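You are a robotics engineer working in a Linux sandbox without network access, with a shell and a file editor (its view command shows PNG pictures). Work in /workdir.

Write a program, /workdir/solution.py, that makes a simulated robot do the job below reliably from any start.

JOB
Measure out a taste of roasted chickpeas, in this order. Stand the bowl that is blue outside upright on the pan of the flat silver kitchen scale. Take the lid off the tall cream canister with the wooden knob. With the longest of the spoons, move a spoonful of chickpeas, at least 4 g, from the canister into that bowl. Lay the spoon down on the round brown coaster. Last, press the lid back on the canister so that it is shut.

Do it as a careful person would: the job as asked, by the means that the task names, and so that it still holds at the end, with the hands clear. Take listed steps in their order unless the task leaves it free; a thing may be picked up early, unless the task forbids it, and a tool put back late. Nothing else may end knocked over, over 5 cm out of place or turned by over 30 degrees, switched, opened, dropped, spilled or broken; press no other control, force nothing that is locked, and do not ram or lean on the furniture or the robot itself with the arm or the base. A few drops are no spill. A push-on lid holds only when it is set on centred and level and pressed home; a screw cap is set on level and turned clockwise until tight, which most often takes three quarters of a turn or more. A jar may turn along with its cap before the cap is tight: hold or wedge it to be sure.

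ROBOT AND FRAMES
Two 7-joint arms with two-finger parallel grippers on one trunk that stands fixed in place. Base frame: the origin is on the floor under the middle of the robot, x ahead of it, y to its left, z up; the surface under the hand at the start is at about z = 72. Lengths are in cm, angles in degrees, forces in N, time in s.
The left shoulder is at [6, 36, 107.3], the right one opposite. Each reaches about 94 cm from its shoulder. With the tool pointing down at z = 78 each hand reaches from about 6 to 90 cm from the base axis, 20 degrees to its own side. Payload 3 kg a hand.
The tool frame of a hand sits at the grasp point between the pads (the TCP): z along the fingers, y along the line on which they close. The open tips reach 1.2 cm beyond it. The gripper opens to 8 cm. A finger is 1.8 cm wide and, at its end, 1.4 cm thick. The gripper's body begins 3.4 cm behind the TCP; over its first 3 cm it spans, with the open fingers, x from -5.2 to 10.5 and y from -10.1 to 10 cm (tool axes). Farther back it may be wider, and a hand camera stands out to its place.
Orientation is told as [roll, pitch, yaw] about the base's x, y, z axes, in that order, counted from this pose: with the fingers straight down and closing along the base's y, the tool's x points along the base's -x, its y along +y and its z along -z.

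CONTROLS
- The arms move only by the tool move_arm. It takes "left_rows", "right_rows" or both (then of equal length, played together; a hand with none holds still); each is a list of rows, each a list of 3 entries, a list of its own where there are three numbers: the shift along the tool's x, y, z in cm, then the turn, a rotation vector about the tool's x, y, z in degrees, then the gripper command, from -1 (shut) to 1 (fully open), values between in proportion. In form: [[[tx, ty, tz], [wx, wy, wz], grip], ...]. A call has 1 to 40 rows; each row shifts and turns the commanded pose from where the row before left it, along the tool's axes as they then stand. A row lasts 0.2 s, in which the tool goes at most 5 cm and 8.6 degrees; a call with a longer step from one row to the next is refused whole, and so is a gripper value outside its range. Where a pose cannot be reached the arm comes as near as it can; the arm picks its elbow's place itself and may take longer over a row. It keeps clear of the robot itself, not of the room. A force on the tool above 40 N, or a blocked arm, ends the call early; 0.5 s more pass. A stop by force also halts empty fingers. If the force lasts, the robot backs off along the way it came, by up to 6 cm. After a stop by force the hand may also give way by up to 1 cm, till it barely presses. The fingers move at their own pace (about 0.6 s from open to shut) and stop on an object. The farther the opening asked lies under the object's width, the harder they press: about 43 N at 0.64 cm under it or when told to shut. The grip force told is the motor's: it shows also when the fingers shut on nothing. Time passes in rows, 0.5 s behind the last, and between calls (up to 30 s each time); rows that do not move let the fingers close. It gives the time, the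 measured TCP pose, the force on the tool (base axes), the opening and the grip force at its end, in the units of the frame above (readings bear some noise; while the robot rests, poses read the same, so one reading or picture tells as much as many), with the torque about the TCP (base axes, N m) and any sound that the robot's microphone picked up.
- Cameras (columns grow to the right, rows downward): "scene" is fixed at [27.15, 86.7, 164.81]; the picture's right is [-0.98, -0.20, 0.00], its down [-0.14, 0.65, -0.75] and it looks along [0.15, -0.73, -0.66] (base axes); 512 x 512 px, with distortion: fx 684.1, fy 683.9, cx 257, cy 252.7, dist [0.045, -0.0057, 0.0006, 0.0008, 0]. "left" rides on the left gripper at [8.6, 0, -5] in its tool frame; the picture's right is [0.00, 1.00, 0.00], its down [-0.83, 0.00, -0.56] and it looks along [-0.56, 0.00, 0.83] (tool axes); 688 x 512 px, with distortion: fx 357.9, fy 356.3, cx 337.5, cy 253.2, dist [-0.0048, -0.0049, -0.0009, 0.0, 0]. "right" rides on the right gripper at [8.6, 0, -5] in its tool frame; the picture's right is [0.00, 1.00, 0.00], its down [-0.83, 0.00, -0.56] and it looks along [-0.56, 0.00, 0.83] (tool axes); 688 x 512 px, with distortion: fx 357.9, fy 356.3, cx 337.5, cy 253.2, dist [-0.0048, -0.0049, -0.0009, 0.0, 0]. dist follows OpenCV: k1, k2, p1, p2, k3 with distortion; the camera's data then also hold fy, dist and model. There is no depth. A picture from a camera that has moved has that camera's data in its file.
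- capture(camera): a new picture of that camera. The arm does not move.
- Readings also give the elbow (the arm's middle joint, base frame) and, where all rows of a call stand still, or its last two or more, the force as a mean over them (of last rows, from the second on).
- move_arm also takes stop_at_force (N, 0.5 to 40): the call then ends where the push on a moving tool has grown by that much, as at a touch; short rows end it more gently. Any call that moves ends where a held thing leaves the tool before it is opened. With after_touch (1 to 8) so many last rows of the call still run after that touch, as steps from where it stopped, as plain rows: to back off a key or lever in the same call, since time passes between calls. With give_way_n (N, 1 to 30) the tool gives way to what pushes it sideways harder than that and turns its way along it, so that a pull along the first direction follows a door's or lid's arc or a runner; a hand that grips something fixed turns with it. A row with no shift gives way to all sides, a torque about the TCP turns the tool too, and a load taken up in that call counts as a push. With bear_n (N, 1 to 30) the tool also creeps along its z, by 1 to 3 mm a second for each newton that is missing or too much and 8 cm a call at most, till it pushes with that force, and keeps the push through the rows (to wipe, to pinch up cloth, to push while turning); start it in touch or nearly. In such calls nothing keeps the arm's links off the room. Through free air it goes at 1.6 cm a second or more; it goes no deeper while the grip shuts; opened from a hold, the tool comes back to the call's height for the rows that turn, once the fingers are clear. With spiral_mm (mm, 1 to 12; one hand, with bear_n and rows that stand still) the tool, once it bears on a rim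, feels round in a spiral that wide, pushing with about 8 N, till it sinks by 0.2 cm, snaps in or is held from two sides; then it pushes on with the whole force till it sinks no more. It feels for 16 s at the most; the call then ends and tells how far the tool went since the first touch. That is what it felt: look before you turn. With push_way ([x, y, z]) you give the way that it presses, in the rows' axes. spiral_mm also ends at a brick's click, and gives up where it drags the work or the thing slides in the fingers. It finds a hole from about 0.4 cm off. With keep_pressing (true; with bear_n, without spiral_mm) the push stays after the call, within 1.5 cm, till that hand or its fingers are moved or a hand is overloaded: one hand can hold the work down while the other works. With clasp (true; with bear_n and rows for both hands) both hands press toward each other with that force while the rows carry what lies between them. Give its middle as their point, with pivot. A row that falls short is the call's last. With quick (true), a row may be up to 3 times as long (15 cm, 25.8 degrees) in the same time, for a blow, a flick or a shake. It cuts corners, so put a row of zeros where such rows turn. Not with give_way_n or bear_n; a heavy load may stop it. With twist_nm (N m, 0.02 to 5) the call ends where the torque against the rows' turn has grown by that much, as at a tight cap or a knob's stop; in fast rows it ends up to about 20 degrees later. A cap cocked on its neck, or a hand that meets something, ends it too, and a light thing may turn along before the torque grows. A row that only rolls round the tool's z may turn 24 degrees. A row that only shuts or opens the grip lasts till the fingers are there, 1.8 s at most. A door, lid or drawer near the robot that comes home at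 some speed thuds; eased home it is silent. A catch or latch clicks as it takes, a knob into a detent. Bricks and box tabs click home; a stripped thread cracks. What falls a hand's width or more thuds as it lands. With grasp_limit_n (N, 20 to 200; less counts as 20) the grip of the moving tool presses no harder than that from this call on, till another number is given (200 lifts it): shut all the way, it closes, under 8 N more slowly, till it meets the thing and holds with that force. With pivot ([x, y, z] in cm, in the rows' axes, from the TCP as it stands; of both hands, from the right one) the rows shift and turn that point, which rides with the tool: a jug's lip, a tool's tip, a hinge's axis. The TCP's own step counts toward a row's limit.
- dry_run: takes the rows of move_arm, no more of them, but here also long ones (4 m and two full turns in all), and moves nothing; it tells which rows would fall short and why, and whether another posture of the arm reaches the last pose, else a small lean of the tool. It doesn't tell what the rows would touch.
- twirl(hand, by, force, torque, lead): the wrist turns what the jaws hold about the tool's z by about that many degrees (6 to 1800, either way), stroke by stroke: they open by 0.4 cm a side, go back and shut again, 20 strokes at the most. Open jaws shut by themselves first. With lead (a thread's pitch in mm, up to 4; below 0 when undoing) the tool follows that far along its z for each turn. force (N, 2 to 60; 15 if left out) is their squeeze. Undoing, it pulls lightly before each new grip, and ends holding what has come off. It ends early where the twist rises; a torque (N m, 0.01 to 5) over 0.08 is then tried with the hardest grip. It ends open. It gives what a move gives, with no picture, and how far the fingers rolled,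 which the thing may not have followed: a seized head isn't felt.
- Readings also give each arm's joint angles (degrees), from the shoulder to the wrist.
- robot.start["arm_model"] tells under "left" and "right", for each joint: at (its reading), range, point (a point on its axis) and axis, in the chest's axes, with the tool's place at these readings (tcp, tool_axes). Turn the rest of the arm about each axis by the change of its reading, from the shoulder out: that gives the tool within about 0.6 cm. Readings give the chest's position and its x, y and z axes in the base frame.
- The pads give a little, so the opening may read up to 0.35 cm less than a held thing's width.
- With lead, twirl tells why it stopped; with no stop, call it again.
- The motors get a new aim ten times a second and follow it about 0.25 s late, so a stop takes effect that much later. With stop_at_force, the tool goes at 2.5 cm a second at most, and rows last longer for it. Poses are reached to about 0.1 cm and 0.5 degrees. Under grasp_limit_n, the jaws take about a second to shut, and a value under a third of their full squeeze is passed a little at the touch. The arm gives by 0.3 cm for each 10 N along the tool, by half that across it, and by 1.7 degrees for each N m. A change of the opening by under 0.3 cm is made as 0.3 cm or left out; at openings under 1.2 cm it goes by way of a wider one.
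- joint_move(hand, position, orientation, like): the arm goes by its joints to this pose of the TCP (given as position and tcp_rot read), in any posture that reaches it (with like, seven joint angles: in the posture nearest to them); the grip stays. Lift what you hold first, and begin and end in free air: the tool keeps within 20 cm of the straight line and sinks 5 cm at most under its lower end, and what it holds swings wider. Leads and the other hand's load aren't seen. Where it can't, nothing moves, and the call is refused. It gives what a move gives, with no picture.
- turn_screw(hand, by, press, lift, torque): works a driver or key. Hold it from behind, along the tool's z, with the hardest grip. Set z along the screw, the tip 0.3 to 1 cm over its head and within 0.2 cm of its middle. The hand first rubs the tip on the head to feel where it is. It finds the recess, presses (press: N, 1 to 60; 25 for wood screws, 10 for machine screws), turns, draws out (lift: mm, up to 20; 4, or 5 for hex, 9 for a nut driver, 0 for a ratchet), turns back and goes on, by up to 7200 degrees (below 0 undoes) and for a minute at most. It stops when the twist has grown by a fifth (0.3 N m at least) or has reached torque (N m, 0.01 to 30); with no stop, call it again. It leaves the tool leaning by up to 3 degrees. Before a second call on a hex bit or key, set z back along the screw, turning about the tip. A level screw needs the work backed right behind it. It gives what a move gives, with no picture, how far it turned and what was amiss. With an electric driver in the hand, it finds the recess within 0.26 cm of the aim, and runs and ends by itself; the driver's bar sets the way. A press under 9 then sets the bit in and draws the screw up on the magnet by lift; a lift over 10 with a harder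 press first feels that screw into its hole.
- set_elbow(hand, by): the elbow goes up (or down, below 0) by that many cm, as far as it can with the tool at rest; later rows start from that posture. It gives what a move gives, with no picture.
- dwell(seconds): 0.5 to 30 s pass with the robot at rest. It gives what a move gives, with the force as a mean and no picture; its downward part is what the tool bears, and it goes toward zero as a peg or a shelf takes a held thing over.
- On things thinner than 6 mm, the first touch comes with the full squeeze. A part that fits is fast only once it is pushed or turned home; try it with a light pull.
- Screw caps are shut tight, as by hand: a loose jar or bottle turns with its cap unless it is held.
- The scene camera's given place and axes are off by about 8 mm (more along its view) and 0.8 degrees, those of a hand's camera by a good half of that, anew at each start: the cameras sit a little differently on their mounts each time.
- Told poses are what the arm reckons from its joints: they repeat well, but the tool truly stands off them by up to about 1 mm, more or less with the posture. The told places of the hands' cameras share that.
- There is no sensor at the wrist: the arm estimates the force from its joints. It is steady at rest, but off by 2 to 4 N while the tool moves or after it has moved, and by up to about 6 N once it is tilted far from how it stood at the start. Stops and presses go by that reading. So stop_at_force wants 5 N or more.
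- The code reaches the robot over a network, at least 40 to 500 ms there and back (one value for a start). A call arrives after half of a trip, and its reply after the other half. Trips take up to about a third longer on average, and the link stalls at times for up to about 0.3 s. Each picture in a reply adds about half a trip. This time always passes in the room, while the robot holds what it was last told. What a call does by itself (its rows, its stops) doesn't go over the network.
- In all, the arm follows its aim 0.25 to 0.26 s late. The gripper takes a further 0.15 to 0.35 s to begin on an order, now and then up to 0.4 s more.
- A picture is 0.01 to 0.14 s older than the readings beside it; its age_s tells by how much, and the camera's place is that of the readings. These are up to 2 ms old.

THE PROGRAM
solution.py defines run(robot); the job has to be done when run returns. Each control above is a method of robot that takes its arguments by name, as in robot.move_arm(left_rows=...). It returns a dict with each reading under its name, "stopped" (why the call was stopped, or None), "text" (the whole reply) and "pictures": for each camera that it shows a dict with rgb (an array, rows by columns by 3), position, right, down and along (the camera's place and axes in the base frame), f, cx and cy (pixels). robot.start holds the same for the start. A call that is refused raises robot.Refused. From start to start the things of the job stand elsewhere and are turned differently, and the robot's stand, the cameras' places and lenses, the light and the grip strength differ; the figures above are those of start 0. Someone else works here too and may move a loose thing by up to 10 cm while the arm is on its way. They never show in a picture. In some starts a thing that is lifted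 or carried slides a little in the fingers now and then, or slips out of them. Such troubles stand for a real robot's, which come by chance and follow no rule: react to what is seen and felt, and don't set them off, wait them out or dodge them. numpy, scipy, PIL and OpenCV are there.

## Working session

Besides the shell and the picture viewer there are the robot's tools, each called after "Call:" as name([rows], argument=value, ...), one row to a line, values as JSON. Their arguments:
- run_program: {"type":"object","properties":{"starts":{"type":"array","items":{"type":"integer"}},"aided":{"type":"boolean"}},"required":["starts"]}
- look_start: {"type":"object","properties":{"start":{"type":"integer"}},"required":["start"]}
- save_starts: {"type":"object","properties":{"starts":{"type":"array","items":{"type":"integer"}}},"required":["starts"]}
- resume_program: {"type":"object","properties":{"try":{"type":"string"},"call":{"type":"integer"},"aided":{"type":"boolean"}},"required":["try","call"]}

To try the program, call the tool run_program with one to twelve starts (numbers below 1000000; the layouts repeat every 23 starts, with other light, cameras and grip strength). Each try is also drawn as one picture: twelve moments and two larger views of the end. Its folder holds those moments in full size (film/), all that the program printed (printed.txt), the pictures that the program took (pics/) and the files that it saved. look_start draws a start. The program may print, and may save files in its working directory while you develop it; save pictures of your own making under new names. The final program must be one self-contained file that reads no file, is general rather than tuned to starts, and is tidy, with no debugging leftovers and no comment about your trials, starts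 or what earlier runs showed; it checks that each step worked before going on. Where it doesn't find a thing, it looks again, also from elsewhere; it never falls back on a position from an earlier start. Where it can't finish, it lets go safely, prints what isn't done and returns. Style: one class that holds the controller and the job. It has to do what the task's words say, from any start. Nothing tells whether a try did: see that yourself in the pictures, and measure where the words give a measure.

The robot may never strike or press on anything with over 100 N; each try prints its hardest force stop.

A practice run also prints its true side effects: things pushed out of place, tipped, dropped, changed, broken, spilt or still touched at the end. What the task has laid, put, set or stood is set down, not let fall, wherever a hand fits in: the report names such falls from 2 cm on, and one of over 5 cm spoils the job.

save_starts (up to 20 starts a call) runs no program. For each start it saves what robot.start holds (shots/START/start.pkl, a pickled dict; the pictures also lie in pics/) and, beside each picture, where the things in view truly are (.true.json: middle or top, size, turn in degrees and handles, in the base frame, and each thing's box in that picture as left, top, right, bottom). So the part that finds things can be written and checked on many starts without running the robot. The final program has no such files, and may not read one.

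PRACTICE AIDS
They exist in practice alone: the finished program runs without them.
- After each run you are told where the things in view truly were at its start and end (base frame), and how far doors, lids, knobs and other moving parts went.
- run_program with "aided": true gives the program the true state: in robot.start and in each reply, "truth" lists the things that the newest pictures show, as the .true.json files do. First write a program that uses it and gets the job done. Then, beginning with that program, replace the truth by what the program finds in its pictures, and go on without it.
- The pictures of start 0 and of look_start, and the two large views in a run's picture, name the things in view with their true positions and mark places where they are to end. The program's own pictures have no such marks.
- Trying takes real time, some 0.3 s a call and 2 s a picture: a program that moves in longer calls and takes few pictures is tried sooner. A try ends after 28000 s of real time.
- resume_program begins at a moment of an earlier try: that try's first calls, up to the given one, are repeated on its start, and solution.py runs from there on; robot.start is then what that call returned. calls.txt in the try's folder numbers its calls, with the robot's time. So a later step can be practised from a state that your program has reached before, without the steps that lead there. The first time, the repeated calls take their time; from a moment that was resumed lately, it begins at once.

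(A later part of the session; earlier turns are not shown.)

View /workdir/dev/m0.png

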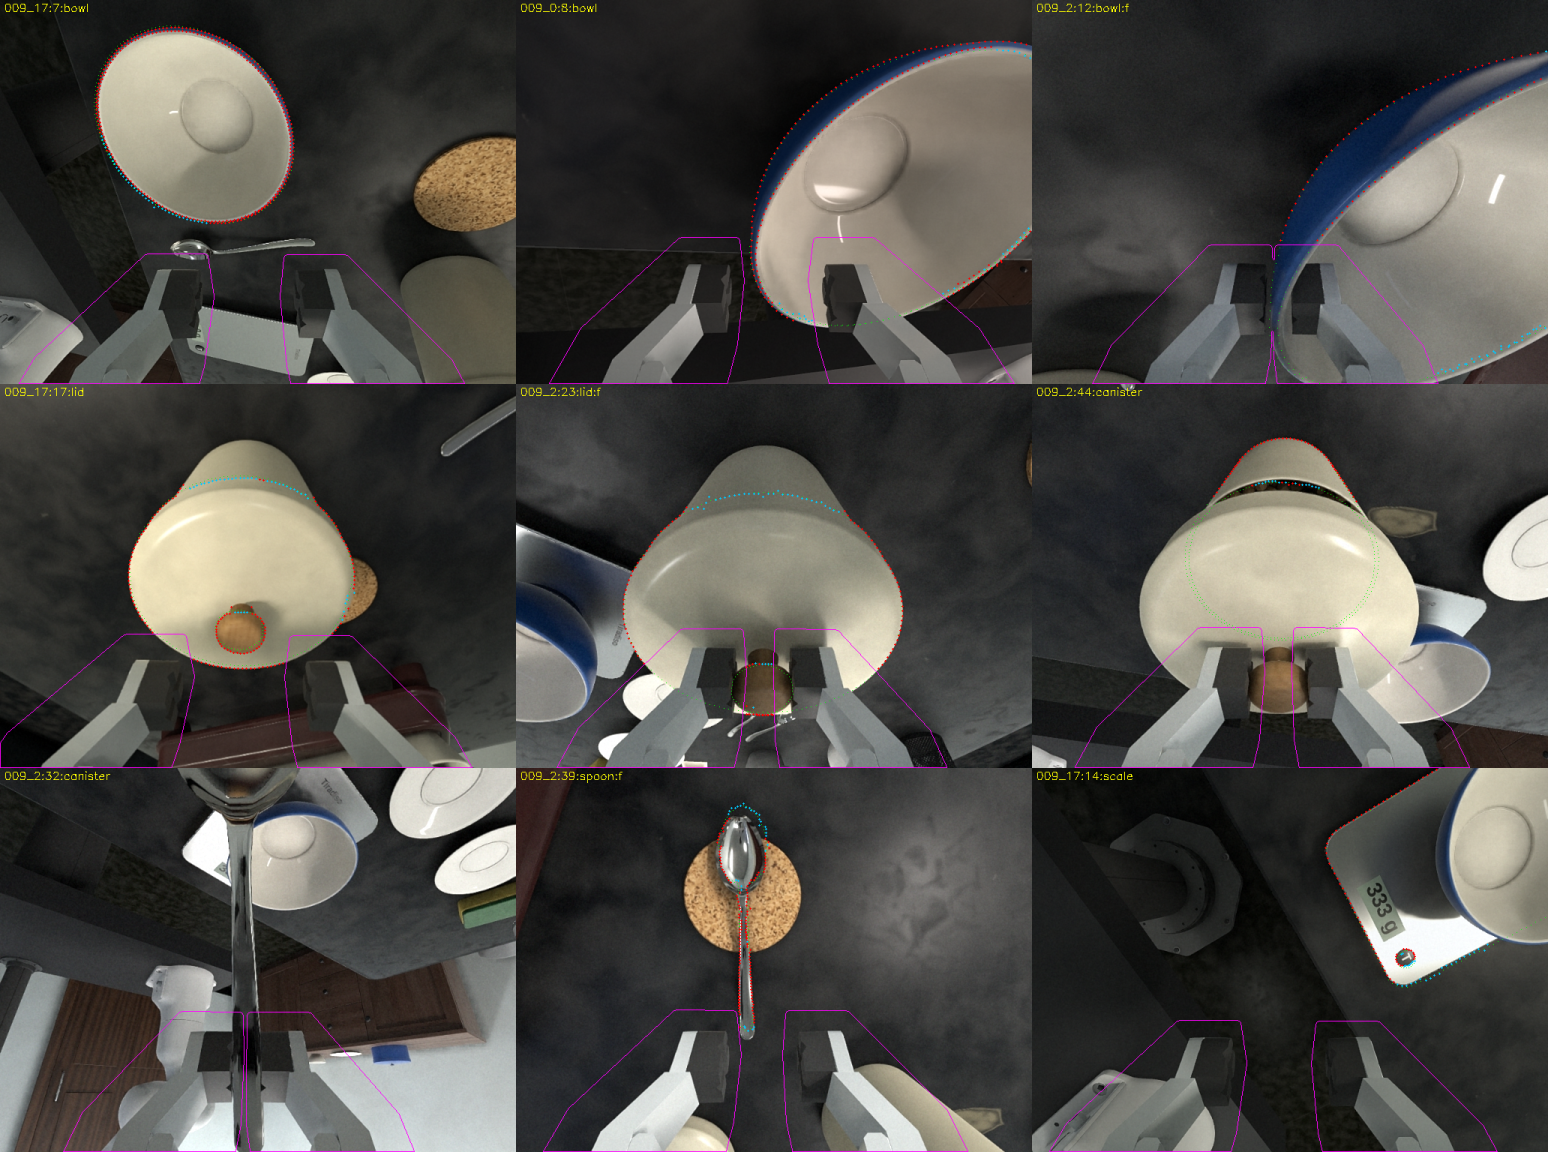

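```bash
cd /workdir; cat src/a_head.py src/b_motion.py
```

```text
"""Spoon a taste of chickpeas from a lidded canister into a bowl on a kitchen scale.

Things are found with the hand cameras by matching their outlines. Grasps, places
and headings are chosen for reach and clearance. Poses are 4 x 4 matrices in the
base frame; lengths are in cm and angles in degrees.
"""
import itertools

import cv2
import numpy as np
from scipy import ndimage, optimize
from scipy.spatial.transform import Rotation


def shift(x=0.0, y=0.0, z=0.0):
    pose = np.eye(4)
    pose[:3, 3] = x, y, z
    return pose


def turn(x=0.0, y=0.0, z=0.0):
    """Rotation by a rotation vector."""
    pose = np.eye(4)
    pose[:3, :3] = cv2.Rodrigues(np.radians([x, y, z], dtype=float))[0]
    return pose


def nudge(delta):
    return shift(*delta[:3]) @ turn(*delta[3:])


def inv(pose):
    return np.linalg.inv(pose)


def place(pose, points):
    """Points of a frame as seen from outside it; with many poses, one set for each."""
    moved = np.asarray(points) @ np.swapaxes(pose[..., :3, :3], -1, -2)
    return moved + (pose[:3, 3] if pose.ndim == 2 else pose[..., None, :3, 3])


def rotvec(pose):
    return Rotation.from_matrix(pose[:3, :3]).as_rotvec(degrees=True)


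def heading(pose):
    return np.degrees(np.arctan2(pose[1, 0] - pose[0, 1], pose[0, 0] + pose[1, 1]))


def tilt(pose):
    return np.degrees(np.arccos(min(pose[2, 2], 1.0)))


def wrap(angle):
    return (angle + 180.0) % 360.0 - 180.0


def apart(a, b):
    """Level distance between two poses."""
    return float(np.linalg.norm(a[:2, 3] - b[:2, 3]))


def alike(a, b, distance, angle=180.0):
    step = inv(a) @ b
    return np.linalg.norm(step[:3, 3]) < distance and np.linalg.norm(rotvec(step)) <= angle


def dot(a, b):
    return (a * b).sum(-1, keepdims=True)


def unit(vector):
    return vector / np.sqrt(dot(vector, vector) + 1e-9)


def merit(room):
    """The worth of a margin: it rises steeply at first and levels off at a few cm."""
    return 1 - np.exp(-np.maximum(room, -10) / 1.5)


def lathe(*profile, count=96):
    """Points of a round body from its (radius, height) profile."""
    a = np.linspace(0, 2 * np.pi, count, endpoint=False)
    return np.vstack([np.c_[r * np.cos(a), r * np.sin(a), np.full(count, z)] for r, z in profile])


def block(xs, ys, zs, step=99.0):
    """Grid of points that fills a box, corners included."""
    axes = [np.linspace(lo, hi, int(np.ceil((hi - lo) / step)) + 1) for lo, hi in (xs, ys, zs)]
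    return np.array(list(itertools.product(*axes)))


def scale_plate():
    corner = lathe((2.0, 1.6), (2.0, 1.8), count=32)
    return np.vstack([corner + (x, y, 0) for x in (-9.0, 9.0) for y in (-6.5, 6.5)])


def spoon_bowl():
    shell = lathe((1.0, 1.4), (0.93, 0.95), (0.75, 0.5), (0.45, 0.15), count=48)
    x = shell[:, 0]
    return np.c_[6.43 + 3.02 * x, 1.93 * shell[:, 1] * (1 - 0.12 * x), shell[:, 2]]


def spoon_handle(first, last):
    return np.array([(x, side * half, z + up) for x, half, z in HANDLE[first:last + 1]
                     for side in (-1, 1) for up in (-0.08, 0.08)])


def handle_grip(from_end, lean, facing=180):
    """A tool pose in the spoon's frame, with the finger tips just above the table."""
    height = 0.1 + 1.2 * np.cos(np.radians(lean)) + 0.9 * abs(np.sin(np.radians(lean)))
    return shift(from_end - 9.45, 0, height) @ turn(y=-lean) @ turn(z=facing) @ DOWN


def tip_path(rim, *stations):
    """Spoon poses over a vessel, from its tip's (way past the middle, depth under the rim, pitch)."""
    return np.array([shift(x, 0, rim - depth) @ turn(y=pitch) @ inv(SPOON_TIP) for x, depth, pitch in stations])


# The robot.
HANDS = ("left", "right")
SIDE = {"left": 1, "right": -1}
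SHOULDER = {hand: np.array([6.0, 36.0 * SIDE[hand], 107.3]) for hand in HANDS}
UPPER_ARM, FOREARM, WRIST_BACK, WRIST_ASIDE = 32.65, 39.3, 20.7, 8.8
WRIST_MIDDLE, WRIST_SWING = {"left": -45.0, "right": 45.0}, 164.0
DOWN, CAMERA, OPEN = turn(y=180), shift(8.6, 0, -5), 8.0
FINGER = np.vstack([block((-1.2, 1.2), (-0.3, 1.8), (-1, 1.6)), block((-1.5, 1.5), (0.3, 3.3), (-4.5, -2))])
HAND = np.vstack([block((-0.9, 0.9), (-2.7, 2.7), (1.2, 1.2)), block((-1.2, 1.2), (-4.3, 4.3), (-2, -2)),
                  block((-2.8, 2.8), (-10.2, 10.2), (-10.4, -3.4), 3.5), block((-5.2, -5.2), (-3, 3), (-7, -3.4)),
                  block((7, 10.5), (-1.7, 1.7), (-7, -3.4)), lathe((5, -14), (5, -20), (5, -26), count=8)])
# Stances of the left hand, mirrored for the right one: x, y, z, yaw and pitch.
SURVEY = ((48, 16, 112, 0, 18), (65, 16, 108, 0, 13), (58, 24, 110, -90, 8))
PARKED = (32, 52, 115, 0, 0)

# The table and the things. A thing's frame lies in the middle of its foot.
TABLE, AREA, CELL = 72.0, (15.0, 110.0, -60.0, 60.0), 1.25
CANISTER_HEIGHT, LID_SEAT, BOWL_HEIGHT = 13.5, 12.1, 6.8
PAN, DISPLAY, BUTTON = shift(1.8, 0, 1.8), shift(-8.6, 0, 1.8), shift(-8.6, -5.5, 1.8)
SPOON_TIP, SPOON_REST = shift(9.45, 0, 1.4), shift(-2.4, 0, 0.35) @ turn(y=-2)
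# The spoon's handle from its end on: place along the spoon, half width, height.
HANDLE = np.array([(-9.45, 0.15, 0.25), (-9.3, 0.38, 0.23), (-8.9, 0.55, 0.17), (-7.2, 0.57, 0.15),
                   (-5.6, 0.52, 0.42), (-1.6, 0.37, 1.07), (0.4, 0.28, 1.45), (2.1, 0.26, 1.68),
                   (3.5, 0.36, 1.48)])
# Weights on log red, green and blue: what is stronger inside an outline than outside.
BRIGHT, WHITE, DARK = (1 / 3, 1 / 3, 1 / 3), (1, 0, 0), (-1, 0, 0)
ORANGE, BLUE, MIRROR = (1, 0, -1), (-1, 0, 1), (0.33, 0.34, 0.33)
# Convex parts of each thing: points, contrast, the height at which a coarse search
# looks for it (or None), and whether the thing's other parts can hide it.
SHAPES = {
    "bowl": [(lathe((7.38, 6.8)), WHITE, 6.8, False),
             (lathe((7.62, 6.7), (7.38, 5.6), (6.85, 4.2), (6.0, 2.8), (4.75, 1.5), (3.3, 0.5), (3.2, 0)),
              BLUE, 6.7, False)],
    "scale": [(scale_plate(), BRIGHT, 1.8, False), (place(BUTTON, lathe((0.92, 0.2))), DARK, 2.0, False)],
    "coaster": [(lathe((4.97, 0.1), (4.97, 0.6)), ORANGE, 0.5, False)],
    "canister": [(lathe((5.3, 0), (5.3, 13.5)), BRIGHT, None, False), (lathe((5.1, 13.5)), ORANGE, 13.5, False)],
    "lid": [(lathe((5.57, 0), (5.57, 1.3), (5.4, 1.7), (4.8, 2.0), (3.0, 2.4)), BRIGHT, 1.3, False),
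            (lathe((0.8, 3.45), (1.03, 3.7), (1.03, 4.0), (0.8, 4.27), (0.4, 4.4)), ORANGE, 3.85, False)],
    "spoon": [(spoon_bowl(), MIRROR, 1.4, True), (spoon_handle(0, 4), MIRROR, 0.25, True),
              (spoon_handle(3, 6), MIRROR, 0.9, True), (spoon_handle(5, 8), MIRROR, None, True)],
}
BODY = {name: np.vstack([part[0] for part in parts]) for name, parts in SHAPES.items()}
# Each thing as an obstacle: a box's half length and half width, a rounding around it, its height.
SOLID = {"bowl": (0, 0, 7.6, 6.8), "scale": (9, 6.5, 2, 2.0), "coaster": (0, 0, 5, 0.6),
         "canister": (0, 0, 5.3, 13.5), "lid": (0, 0, 5.6, 4.4), "spoon": (7.8, 0, 1.7, 1.8)}
# How far a thing's six coordinates may be off: where it stands, and on top of that when it is loose.
FREEDOM = dict.fromkeys(SHAPES, (2, 2, 0, 0, 0, 0)) | {"scale": (2, 2, 0, 0, 0, 10), "spoon": (2, 2, 0, 15, 0, 10)}
LOOSE = {"bowl": (0, 0, 1, 8, 8, 0), "lid": (0, 0, 0.3, 4, 4, 0), "spoon": (0, 0, 0.2, 0, 4, 0),
         "canister": (0, 0, 1, 0, 0, 0)}

# Handling. Grips are tool poses in a thing's frame.
HEADINGS = np.array([turn(z=yaw) for yaw in range(0, 360, 15)])
RIM_GRIPS = np.array([shift(7.05, 0, 5.8) @ turn(y=12) @ turn(z=side) @ DOWN for side in (90, -90)])
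KNOB_GRIP = shift(z=3.95) @ DOWN
SCOOP_GRIPS = np.array([handle_grip(*grip) for grip in ((5, 20), (5.5, 25), (5.2, 14), (6.2, 22), (4.3, 15), (5.5, 33))])
CARRY_GRIPS = np.array([handle_grip(*grip) for grip in itertools.product((5, 7.5, 10), (15, 0), (180, 0))])
GAP = {"bowl": 3.5, "lid": 4.6, "spoon": 2.6}
GRIP_WIDTH = {"bowl": (0.25, 1.6), "lid": (0.7, 2.4), "spoon": (0.2, 1.4)}
HOVER, GUARD_N, LEAST_ROOM, WANTED_GRAMS = 13.0, 7.0, 0.4, 5
SCOOP = tip_path(CANISTER_HEIGHT, (-0.5, -2, 55), (-0.3, 3.8, 55), (1, 5.3, 50), (2.6, 5.9, 44), (4.1, 5.8, 38),
                 (4.3, 4.3, 30), (4.3, 2.5, 20), (4.3, 0.5, 9), (4.1, -1, 0), (3, -2.8, -6))
POUR = tip_path(BOWL_HEIGHT, (2, -3.0, -6), (2, 2, 20), (1, 4.5, 58))


class TasteJob:
    """The controller of both arms and the job that it does."""

    def __init__(self, robot):
        self.robot = robot
        self.reading = robot.start
        self.opening = dict.fromkeys(HANDS, OPEN)
        self.mount_error = dict.fromkeys(HANDS, np.eye(4))
        self.things = {}
        self.clutter = None
        self.table_box = None
        self.hand = "left"
        self.held = None
        self.in_hand = self.hold_bias = np.eye(4)
        self.sounds = []
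        self.empty_grams = None

    # ------------------------------------------------------------------ moving

    def tool(self, hand=None):
        hand = hand or self.hand
        pose = shift(*self.reading[hand + "_position"])
        pose[:3, :3] = Rotation.from_euler("xyz", self.reading[hand + "_tcp_rot"], degrees=True).as_matrix()
        return pose @ DOWN

    @staticmethod
    def stance(hand, x, y, z, yaw, pitch):
        return shift(x, SIDE[hand] * y, z) @ turn(z=SIDE[hand] * yaw) @ turn(y=pitch) @ DOWN

    def send(self, paths, **options):
        """One call that leads hands through poses, one a row."""
        rows = {}
        for hand, path in paths.items():
            steps = [inv(a) @ b for a, b in zip([self.tool(hand), *path], path)]
            rows[hand + "_rows"] = [[step[:3, 3].tolist(), rotvec(step).tolist(), self.opening[hand] / 4 - 1]
                                    for step in steps]
        self.reading = self.robot.move_arm(**rows, **options)
        self.sounds.append(str(self.reading.get("heard")))
        if self.held:
            self.things[self.held] = self.tool() @ self.in_hand
            if self.reading[self.hand + "_gripper_width"] < GRIP_WIDTH[self.held][0]:
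                name, self.held = self.held, None
                raise RuntimeError(f"the {name} slipped out of the fingers")

    def play(self, paths, **options):
        """Follow paths of any length; False if a hand stopped short."""
        length = max(map(len, paths.values()))
        for first in range(0, length, 40):
            piece = {hand: (path + path[-1:] * length)[first:min(first + 40, length)] for hand, path in paths.items()}
            self.send(piece, **options)
            if self.reading["stopped"] or not all(alike(self.tool(h), piece[h][-1], 0.8, 3.0) for h in piece):
                return False
        return True

    def attitude(self, hand, pose):
        """The tool's tilt and its yaw, counted so that the wrist never turns through its stop."""
        yaw = heading(pose @ DOWN)
        x, y, _ = pose[:3, 3] - SHOULDER[hand]
        about = np.degrees(np.arctan2(y, x)) + self.posture(hand, pose)[2]
        return np.append(rotvec(turn(z=-yaw) @ pose @ DOWN)[:2], about + wrap(yaw - about))

    def route(self, hand, goals, step=3.0, spin=7.5, pivot=(0, 0, 0)):
        """Poses through the goals, on which the point `pivot` of the tool's frame goes straight."""
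        poses = [self.tool(hand)]
        for goal in goals:
            a, b = (np.append(place(pose, pivot), self.attitude(hand, pose)) for pose in (poses[-1], goal))
            count = int(max(np.linalg.norm((b - a)[:3]) / step, np.linalg.norm((b - a)[3:]) / spin)) + 1
            for mix in np.linspace(a, b, count + 1)[1:]:
                poses.append(shift(*mix[:3]) @ turn(z=mix[5]) @ turn(*mix[3:5]) @ DOWN @ inv(shift(*pivot)))
        return poses[1:]

    def move(self, goals, step=3.0, spin=7.5, pivot=(0, 0, 0), **options):
        return self.play({self.hand: self.route(self.hand, goals, step, spin, pivot)}, **options)

    def go(self, goals, *pace, **options):
        if not self.move(goals, *pace, **options):
            raise RuntimeError(f"the {self.hand} hand stopped short: {self.reading['stopped'] or 'out of reach'}")

    def rise(self, height, step=3.0):
        self.go([shift(z=height) @ self.tool()], step)

    def stay(self, rows=1, **options):
        self.send({self.hand: [self.tool()] * rows}, **options)

    def set_jaws(self, opening):
        self.opening[self.hand] = opening
        self.stay(3)

    def travel(self, goal, step=3.2, spin=7.5, pivot=(0, 0, 0), ignore=()):
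        """Go to a pose over or round what is in the way; a load is kept as low as may be."""
        line = np.array([self.tool(), *self.route(self.hand, [goal], step, spin, pivot)])
        across = unit(np.cross(goal[:3, 3] - line[0, :3, 3], (0, 0, 1)))
        bow = np.sin(np.linspace(0, np.pi, len(line)))[:, None] * across
        lowest, wanted, toll = line[:, 2, 3].min(), 1.3 if self.held else 3.0, 3.0 if self.held else 0.5
        detours = itertools.product((0, 1, 2, 3, 4.5, 6, 8, 10, 13, 16, 20, 25, 30), (0, 5, -5, 10, -10, 16, -16))
        best, least = None, np.inf
        for lift, aside in sorted(detours, key=lambda detour: toll * detour[0] + abs(detour[1])):
            path = line.copy()
            path[:, :3, 3] += aside * bow
            path[:, 2, 3] = np.maximum(path[:, 2, 3], lowest + lift)
            want = np.maximum(wanted - self.hand_room(self.hand, path, ignore, self.load()), 0)
            want += np.maximum(1.0 - self.arm_room(self.hand, path), 0)
            cost = toll * lift + abs(aside) + 100 * (want.max() + want.mean())
            if cost < least:
                best, least = path, cost
            if not want.any():
                break
        stops = [pose for pose in (best[0], *best[1:-1], best[-1], goal) if not alike(pose, line[0], 0.05, 0.1)]
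        self.go(stops or [goal], 1.25 * step, 1.1 * spin, pivot)

    def use(self, hand):
        """Make a hand the working one, with the other one out of its way."""
        self.hand = HANDS[1 - HANDS.index(hand)]
        self.park()
        self.hand = hand

    def park(self):
        goal = self.stance(self.hand, *PARKED)
        if not alike(self.tool(), goal, 2.0):
            self.travel(goal)
```

```bash
cd /workdir; cat src/c_plan.py
```

```text
    # ------------------------------------------------------------------ planning

    @staticmethod
    def posture(hand, poses):
        """With the elbow up: the wrist's place, its bend and its twist for tool poses."""
        across, along = poses[..., :3, 0], poses[..., :3, 2]
        wrist = flange = poses[..., :3, 3] - WRIST_BACK * along
        for _ in range(3):
            line = wrist - SHOULDER[hand]
            reach, line = np.sqrt(dot(line, line)), unit(line)
            cosine = (reach ** 2 + FOREARM ** 2 - UPPER_ARM ** 2) / (2 * reach * FOREARM)
            slope = np.arccos(np.clip(cosine, -1, 1)) + np.radians(12)
            forearm = np.cos(slope) * line + np.sin(slope) * unit(line * line[..., 2:] - (0, 0, 1))
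            outward = unit(forearm - dot(forearm, along) * along)
            wrist = flange - WRIST_ASIDE * outward
        bend = np.degrees(np.arccos(dot(forearm, along)))[..., 0]
        twist = np.degrees(np.arctan2(dot(np.cross(outward, across), along), -dot(outward, across)))[..., 0]
        return wrist, bend, WRIST_MIDDLE[hand] + wrap(twist - WRIST_MIDDLE[hand])

    def arm_room(self, hand, poses):
        """Margin to the arm's full stretch, a straight wrist and the wrist's stop, all scaled as cm."""
        wrist, bend, twist = self.posture(hand, poses)
        stretch = UPPER_ARM + FOREARM - 0.5 - np.linalg.norm(wrist - SHOULDER[hand], axis=-1)
        return np.minimum.reduce([stretch, bend / 6, (WRIST_SWING - np.abs(twist - WRIST_MIDDLE[hand])) / 10])

    def clearance(self, points, ignore=()):
        """Distance from points to the nearest thing or clutter."""
        cells = (points - (AREA[0], AREA[2], TABLE + CELL / 2)) / CELL
        nearest = ndimage.map_coordinates(self.clutter, np.moveaxis(cells, -1, 0), order=1, mode="nearest")
        for name, pose in self.things.items():
            if name != self.held and name not in ignore:
                length, width, rounding, height = SOLID[name]
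                local = place(inv(pose), points)
                side = np.hypot(*np.moveaxis(np.maximum(np.abs(local[..., :2]) - (length, width), 0), -1, 0)) - rounding
                top = local[..., 2] - height
                gap = np.hypot(np.maximum(side, 0), np.maximum(top, 0)) + np.minimum(np.maximum(side, top), 0)
                nearest = np.minimum(nearest, gap)
        return nearest

    def load(self):
        """Points of the held thing in the tool's frame."""
        return place(self.in_hand, BODY[self.held][::5]) if self.held else np.zeros((0, 3))

    def hand_room(self, hand, poses, ignore=(), load=np.zeros((0, 3))):
        wrist = self.clearance(self.posture(hand, poses)[0][..., None, :], ignore)[..., 0] - 6.5
        return np.minimum(self.clearance(place(poses, np.vstack([HAND, load])), ignore).min(-1), wrist)

    def room(self, hand, poses, ignore=(), load=np.zeros((0, 3))):
        return np.minimum(self.hand_room(hand, poses, ignore, load), self.arm_room(hand, poses))

    def effort(self, hand, poses):
        """A small cost for the wrist's turn from its present pose to each of these."""
        return np.abs(self.posture(hand, poses)[2] - self.posture(hand, self.tool(hand))[2]) / 1500

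    def roomiest(self, paths, ignore=(), cost=0.0):
        """Index of the best among paths of the working hand, an array of shape (paths, poses, 4, 4)."""
        room = self.room(self.hand, paths, ignore).min(1)
        best = np.argmax(merit(room) - self.effort(self.hand, paths[:, 0]) - cost)
        if room[best] < 0:
            raise RuntimeError(f"the {self.hand} hand has no room")
        return best

    def plan_transfer(self, name, grips, target, base):
        """Hand and grip with which a round thing is best brought to a target pose on the thing `base`."""
        plans = []
        for hand, grip in itertools.product(HANDS, grips):
            picks = self.things[name] @ HEADINGS @ grip
            room = self.room(hand, picks, (name,))
            there = self.room(hand, target @ HEADINGS @ grip, (name, base))
            swing = np.abs(self.posture(hand, picks)[2][:, None] - self.posture(hand, target @ HEADINGS @ grip)[2])
            worth = (merit(np.minimum(room[:, None], there)) - swing / 1000).max(1) - self.effort(hand, picks)
            best = worth.argmax()
            plans.append((worth[best] + 0.05 * (hand == self.hand), hand, HEADINGS[best] @ grip))
        return max(plans, key=lambda plan: plan[0])[1:]

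    def spoon_room(self, hand, grips, name, path):
        """For each grip, the margin with which the hand leads the spoon along a path at a thing."""
        poses = self.things[name] @ HEADINGS[:, None, None] @ path[:, None] @ grips
        return self.room(hand, poses, ("spoon", "coaster")).min(1).max(0)

    def plan_spoon(self, grips, scooping):
        """Hand and grip for what the spoon has still to do, and whether it can be taken so where it lies."""
        plans = []
        for hand in HANDS:
            pick = self.room(hand, self.things["spoon"] @ grips, ("spoon", "coaster"))
            work = rest = self.spoon_room(hand, grips, "coaster", SPOON_REST[None])
            if scooping:
                work = np.minimum(self.spoon_room(hand, grips, "canister", SCOOP[1::2]),
                                  self.spoon_room(hand, grips, "bowl", POUR))
            for index, grip in enumerate(grips):
                worth = sum(weight * max(merit(room[index]) + (room[index] > LEAST_ROOM), floor)
                            for weight, room, floor in ((1.0, work, -np.inf), (0.6, pick, 0), (0.3, rest, 0)))
                plans.append((worth - 0.02 * index, hand, grip, pick[index] > LEAST_ROOM))
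        return max(plans, key=lambda plan: plan[0])[1:]

    def spoon_space(self):
        """Points low over the table that the hand needs to take the spoon up and to lay it down."""
        hand, grip, _ = self.plan_spoon(SCOOP_GRIPS, True)
        rests = self.things["coaster"] @ HEADINGS @ SPOON_REST @ grip
        poses = [self.things["spoon"] @ grip, rests[self.room(hand, rests, ("spoon", "coaster")).argmax()]]
        points = np.vstack(place(np.array(poses), HAND))
        return points[points[:, 2] < TABLE + 7]

    def pan_place(self):
        """The bowl's place on the pan: a little aside if it would crowd the spoon."""
        pan = self.things["scale"] @ PAN
        x, y, _ = place(inv(pan) @ self.things["spoon"], (-4.5, 0, 0))
        return pan @ shift(y=-1.5 * np.sign(y) if np.hypot(x, y) < 21 else 0.0)

    def free_place(self, next_hand, next_grip, reserved=None):
        """A pose on the bare table for the held thing, from which a hand can take it up again."""
        low, high = self.table_box
        spots = block((low[0], high[0]), (low[1], high[1]), (TABLE, TABLE), 2.5)
        spots = spots[self.clearance(spots + (0, 0, 0.5)) > SOLID[self.held][2] + 1]
        poses = (np.array([shift(*spot) for spot in spots])[:, None] @ HEADINGS[::2]).reshape(-1, 4, 4)
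        points = place(poses, BODY[self.held][::5])
        room = np.minimum(points[..., :2] - low, high - points[..., :2]).min((1, 2)) + 3
        room = np.minimum(room, 0.6 * self.clearance(points).min(1))
        if reserved is not None:
            gap = np.linalg.norm(poses[:, None, :2, 3] - reserved[:, :2], axis=2).min(1) - SOLID[self.held][2]
            room = np.minimum(room, np.maximum(gap, 0.6 + 0.05 * gap))
        cost = np.linalg.norm(poses[:, :2, 3] - self.things[self.held][:2, 3], axis=1) / 300
        keep = np.argsort(cost - merit(room))[:900]
        poses, tools = poses[keep], poses[keep] @ inv(self.in_hand)
        room = np.minimum.reduce([room[keep], self.room(self.hand, tools), self.room(next_hand, poses @ next_grip)])
        if not len(room) or room.max() < 0:
            raise RuntimeError(f"there is no free place for the {self.held}")
        return poses[np.argmax(merit(room) - cost[keep] - self.effort(self.hand, tools))]
```

```bash
cd /workdir; cat src/d_vision.py
```

```text
    # ------------------------------------------------------------------ seeing

    def snap(self, hand):
        """A new picture with its camera data and a mask of the fingers."""
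        picture = self.robot.capture(camera=hand)["pictures"][hand]
        told = np.eye(4)
        told[:3] = np.column_stack([picture[key] for key in ("right", "down", "along", "position")])
        told[:3, :3] = Rotation.from_matrix(told[:3, :3]).as_matrix()
        rgb = np.asarray(picture["rgb"], np.float32)
        view = {"hand": hand, "told": told, "camera": told @ self.mount_error[hand], "picture": picture,
                "log": np.log(cv2.GaussianBlur(rgb, (0, 0), 0.7) + 20), "hidden": np.zeros(rgb.shape[:2], np.uint8)}
        half = self.reading[hand + "_gripper_width"] / 2
        for side in (-1, 1):
            self.hide(view, view["hidden"], place(self.tool(hand), (FINGER + (0, half, 0)) * (1, side, 1)))
        return view

    @staticmethod
    def project(view, points, camera=None):
        local = place(inv(view["camera"] if camera is None else camera), points)
        lens = view["picture"]
        depth = np.maximum(local[..., 2], 0.5)
        x, y = local[..., 0] / depth, local[..., 1] / depth
        k1, k2, p1, p2, k3 = lens["dist"]
        r2 = np.minimum(x * x + y * y, 2.0)
        gain = 1 + r2 * (k1 + r2 * (k2 + r2 * k3))
        return np.stack([lens["cx"] + lens["f"] * (x * gain + 2 * p1 * x * y + p2 * (r2 + 2 * x * x)),
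                         lens["cy"] + lens["fy"] * (y * gain + 2 * p2 * x * y + p1 * (r2 + 2 * y * y))], -1)

    def hide(self, view, mask, points):
        hull = cv2.convexHull(np.round(self.project(view, points)).astype(np.int32))
        cv2.fillConvexPoly(mask, hull, 1)
        cv2.polylines(mask, [hull], True, 1, 7)

    def screened(self, view, name, top):
        """Mask of the fingers and of the things that may hide a thing whose top is at this height."""
        mask = view["hidden"].copy()
        for other, pose in self.things.items():
            if name not in (other, self.held) and (other == self.held or pose[2, 3] + SOLID[other][3] > top + 1):
                for part in SHAPES[other]:
                    self.hide(view, mask, place(pose, part[0]))
        return mask

    @staticmethod
    def sample(image, pixels, outside=0.0):
        pixels = pixels.astype(np.float32)
        return cv2.remap(image, pixels[..., 0], pixels[..., 1], cv2.INTER_LINEAR,
                         borderMode=cv2.BORDER_CONSTANT, borderValue=(outside,) * 4)

    @staticmethod
    def trace(flat, points, spacing):
        """Evenly spaced points on the hull of a flattened body, with outward normals."""
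        corners = cv2.convexHull(flat.astype(np.float32), returnPoints=False)[:, 0]
        corners = np.append(corners, corners[0])
        sides = np.diff(flat[corners], axis=0)
        lengths = np.linalg.norm(sides, axis=1) + 1e-9
        ends = np.cumsum(lengths)
        count = int(np.clip(ends[-1] / spacing, 24, 160))
        at = (np.arange(count) + 0.5) * ends[-1] / count
        side = np.searchsorted(ends, at)
        back = ((ends[side] - at) / lengths[side])[:, None]
        traced = points[corners[side]] * back + points[corners[side + 1]] * (1 - back)
        return traced, sides[side, ::-1] * (1, -1) / lengths[side, None], flat[corners].astype(np.float32)

    def outline(self, flatten, name, spacing):
        """For each part of a thing, the points and normals of its visible outline."""
        parts = SHAPES[name]
        traced = [self.trace(flatten(part[0]), part[0], spacing) for part in parts]
        result = []
        for index, (points, normals, _) in enumerate(traced):
            keep = np.ones(len(points), bool)
            if parts[index][3]:
                probes = flatten(points) + 0.3 * spacing * normals
                for other in traced[:index] + traced[index + 1:]:
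                    keep &= [cv2.pointPolygonTest(other[2], tuple(map(float, p)), False) < 0 for p in probes]
            result.append((points[keep], normals[keep]))
        return result

    def edges(self, view, name, pose, reach, hidden):
        """Search up to `reach` cm across a thing's outline for edges in the picture."""
        px_per_cm = view["picture"]["f"] / np.linalg.norm(pose[:3, 3] - view["camera"][:3, 3])
        span = int(np.clip(reach * px_per_cm, 3, 45))
        steps = np.arange(-span - 1, span + 2)
        found = []
        outline = self.outline(lambda points: self.project(view, place(pose, points)), name, 4.0)
        for index, (points, normals) in enumerate(outline):
            contrast = SHAPES[name][index][1]
            pixels = self.project(view, place(pose, points))
            seen = np.zeros(0, bool)
            if len(points):
                seen = self.sample(hidden, pixels[:, None] + normals[:, None] * [[-3], [3]], 1).max(1) == 0
            if not seen.any():
                continue
            points, normals, pixels = points[seen], normals[seen], pixels[seen]
            line = pixels[:, None] + steps[:, None] * normals[:, None]
            aside = normals[:, None, ::-1] * (1, -1)
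            colours = sum(self.sample(view["log"], line + k * aside, np.nan) for k in (-1.5, 0, 1.5)) / 3
            drop, sharp = (np.nan_to_num((c[:, :-2] - c[:, 2:]) @ contrast) for c in (colours, np.exp(colours)))
            if contrast is MIRROR:
                drop, sharp = np.maximum(drop, -0.6 * drop), np.maximum(sharp, -0.6 * sharp)
            inner = steps[2:-2]
            peak = (drop[:, 1:-1] >= drop[:, :-2]) & (drop[:, 1:-1] > drop[:, 2:])
            merit = peak * drop[:, 1:-1] * np.exp(-0.7 * (inner / span) ** 2)
            near = np.abs(inner - inner[merit.argmax(1), None]) <= 2
            rows, best = np.arange(len(points)), (near * sharp[:, 1:-1]).argmax(1)
            a, b, c = (sharp[rows, best + k] for k in range(3))
            offset = inner[best] + np.clip(0.5 * (c - a) / np.maximum(2 * b - a - c, 1e-6), -1, 1)
            found.append(np.c_[points, normals, pixels + offset[:, None] * normals,
                               merit.max(1) > 0.07, np.full(len(points), index)])
        return np.vstack(found) if found else np.zeros((0, 9))

    def misfit(self, view, pose, edges, camera=None):
        pixels = self.project(view, place(pose, edges[:, :3]), camera)
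        return ((pixels - edges[:, 5:7]) * edges[:, 3:5]).sum(1)

    def fit(self, view, name, pose, reach=0.8, slack=0):
        """Refine a pose on the picture's edges.

        `slack` adds to how far each of the six coordinates may be off. Gives the pose, the
        share of the visible outline that lies on edges, and those edges.
        """
        freedom = np.add(FREEDOM[name], slack)
        basis = np.diag(freedom)[:, freedom > 0]
        hidden = self.screened(view, name, pose[2, 3] + SOLID[name][3])
        px_per_cm = view["picture"]["f"] / np.linalg.norm(pose[:3, 3] - view["camera"][:3, 3])
        start, x = pose, np.zeros(basis.shape[1])
        for span in (reach, reach / 2, reach / 4, 0.12):
            edges = self.edges(view, name, pose, span, hidden)
            strong = edges[edges[:, 7] > 0]
            if len(strong) < 20:
                return start, 0.0, strong
            width = max(0.6, 0.2 * span * px_per_cm)
            for _ in range(4):
                error = self.misfit(view, pose, strong)
                slope = np.column_stack([self.misfit(view, start @ nudge(basis @ (x + step)), strong) - error
                                         for step in 1e-3 * np.eye(len(x))]) / 1e-3
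                weighted = slope.T / (1 + (error / width) ** 2)
                x = x - np.linalg.solve(weighted @ slope + 4 * np.eye(len(x)), weighted @ error + 4 * x)
                pose = start @ nudge(basis @ x)
        agree = (edges[:, 7] > 0) & (np.abs(self.misfit(view, pose, edges)) < max(1.2, 0.08 * px_per_cm))
        shares = [agree[edges[:, 8] == index].mean() for index in np.unique(edges[:, 8])]
        return pose, float(min(agree.mean(), np.mean(shares))), edges[agree]

    @staticmethod
    def floor_grid(cell, z):
        x, y = np.meshgrid(np.arange(AREA[0], AREA[1], cell), np.arange(AREA[2], AREA[3], cell), indexing="ij")
        return np.dstack([x, y, np.full_like(x, z)])

    def edge_maps(self, view, contrast, z, cell):
        """How well the picture, laid on a level plane, shows an edge in each of 16 directions."""
        pixels = self.project(view, self.floor_grid(cell, z))
        flat = self.sample(cv2.GaussianBlur(view["log"] @ np.float32(contrast), (0, 0), 0.7), pixels)
        seen = cv2.erode(1 - self.sample(view["hidden"], pixels, 1), np.ones((5, 5), np.uint8))
        dx, dy = (-cv2.Sobel(flat, cv2.CV_32F, axis, 1 - axis) / 4 for axis in (0, 1))
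        size = np.hypot(dx, dy) + 1e-6
        strength = seen * size ** 2 / (size ** 2 + 0.15 ** 2)
        maps = []
        for angle in np.arange(16) * np.pi / 8:
            along = (np.float32(np.cos(angle)) * dx + np.float32(np.sin(angle)) * dy) / size
            along = np.maximum(along, -0.85 * along if contrast is MIRROR else 0)
            maps.append(cv2.dilate(strength * along ** 4, np.ones((3, 3), np.uint8)))
        return maps

    def candidates(self, view, name, foot):
        """Likely poses of a thing that stands at height `foot`, from a search of the whole picture."""
        cell, pad = 0.25, 60
        layers = []
        for part, (points, normals) in zip(SHAPES[name], self.outline(lambda p: p[:, :2], name, 0.6)):
            if part[2] is not None:
                maps = [np.pad(m, pad) for m in self.edge_maps(view, part[1], foot + part[2], cell)]
                every = 1 + len(points) // 48
                layers.append((maps, points[::every], np.degrees(np.arctan2(*normals[::every, ::-1].T))))
        rows, cols = np.array(layers[0][0][0].shape) - 2 * pad
        best, best_yaw = np.zeros((2, rows, cols), np.float32)
        for yaw in range(0, 360, 3) if FREEDOM[name][5] else [0]:
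            score = np.ones((rows, cols), np.float32)
            for maps, points, angles in layers:
                total = np.zeros_like(score)
                offsets = np.round(place(turn(z=yaw), points)[:, :2] / cell).astype(int) + pad
                for (i, j), way in zip(offsets, np.round((angles + yaw) / 22.5).astype(int) % 16):
                    total += maps[way][i:i + rows, j:j + cols]
                score *= total / len(points)
            best_yaw[score > best] = yaw
            best = np.maximum(best, score)
        best = cv2.GaussianBlur(best, (0, 0), 0.7) ** (1 / len(layers))
        poses = []
        while len(poses) < 3 and best.max() > 0.25:
            i, j = np.unravel_index(best.argmax(), best.shape)
            pose = shift(AREA[0] + i * cell, AREA[2] + j * cell, foot) @ turn(z=best_yaw[i, j])
            poses.append((float(best[i, j]), pose))
            best[max(i - 12, 0):i + 13, max(j - 12, 0):j + 13] = 0
        return poses

    def identify(self, views):
        """Place each thing where the pictures agree best that it stands."""
        for name in ("bowl", "scale", "coaster", "spoon", "lid"):
            foot = TABLE + LID_SEAT * (name == "lid")
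            finds = [find for view in views for find in self.candidates(view, name, foot)]
            merits = [sum(score ** 4 for score, other in finds if alike(pose, other, 3.0, 20.0)) for _, pose in finds]
            if max(merits, default=0) > 0.1:
                leader = finds[np.argmax(merits)][1]
                self.things[name] = max((find for find in finds if alike(leader, find[1], 3.0, 20.0)),
                                        key=lambda find: find[0])[1]
        if "lid" in self.things:
            self.things["canister"] = self.things["lid"] @ shift(z=-LID_SEAT)

    def calibrate(self, views):
        """Correct both cameras' mounts, and the things' poses, so that all pictures agree."""
        names = [name for name in self.things if name != "canister"]
        spread = np.concatenate([(0.4, 0.4, 0.4, 0.3, 0.3, 0.3)] * 2 + [FREEDOM[name] for name in names])
        start, x = [np.eye(4), np.eye(4)] + [self.things[name] for name in names], np.zeros((spread > 0).sum())

        def poses(x):
            deltas = np.zeros(len(spread))
            deltas[spread > 0] = x * spread[spread > 0]
            return dict(zip([*HANDS, *names], (p @ nudge(d) for p, d in zip(start, deltas.reshape(-1, 6)))))

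        def errors(x):
            now = poses(x)
            return np.concatenate([self.misfit(view, now[name], edges, view["told"] @ now[view["hand"]])
                                   for view, name, edges in seen] + [3 * x])

        for reach in (2.0, 0.8):
            seen = []
            for view, name in itertools.product(views, names):
                _, support, edges = self.fit(view, name, self.things[name], reach, (0, 0, 0.4 * reach, 0, 0, 0))
                if support > 0.5:
                    seen.append((view, name, edges))
            x = optimize.least_squares(errors, x, loss="soft_l1", f_scale=reach, max_nfev=12).x
            found = poses(x)
            self.mount_error = {hand: found.pop(hand) for hand in HANDS}
            self.things.update(found, canister=found["lid"] @ shift(z=-LID_SEAT))
            for view in views:
                view["camera"] = view["told"] @ self.mount_error[view["hand"]]

    @staticmethod
    def covered(view):
        """Where a picture shows something other than the dark, plain table."""
        colour = cv2.GaussianBlur(view["log"], (0, 0), 1.5)
        colour -= np.median(colour[view["hidden"] == 0], axis=0)
        mask = (colour.mean(2) > 0.7) | (np.abs(colour[..., 0] - colour[..., 1]) > 0.1)
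        labels, _ = ndimage.label(1 - cv2.morphologyEx(np.uint8(mask), cv2.MORPH_CLOSE, np.ones((13, 13), np.uint8)))
        return np.uint8(labels != np.bincount(labels[labels > 0]).argmax())

    def map_clutter(self, views):
        """Distance to whatever else stands around: the space through which no picture sees bare table."""
        cells = np.stack([self.floor_grid(CELL, TABLE + (k + 0.5) * CELL) for k in range(20)], 2)
        filled, empty = np.zeros((2, *cells.shape[:3]), int)
        for view in views:
            known = view["hidden"].copy()
            for name, pose in self.things.items():
                self.hide(view, known, place(pose, BODY[name]))
            pixels = self.project(view, cells).reshape(len(cells), -1, 2)
            seen, covered = (self.sample(mask, pixels).reshape(filled.shape) for mask in (1 - known, self.covered(view)))
            filled += seen & covered
            empty += seen & (1 - covered)
        labels, _ = ndimage.label((filled > 1) & (empty == 0))
        standing = np.isin(labels, labels[:, :, :2]) & (labels > 0)
        for level in range(1, cells.shape[2]):
            standing[..., level] |= standing[..., level - 1] & (empty[..., level] == 0)
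        standing[0, 0, 0] = True
        standing = np.pad(standing, ((0, 0), (0, 0), (0, 8)))
        self.clutter = CELL * (ndimage.distance_transform_edt(~standing) - ndimage.distance_transform_edt(standing))
```

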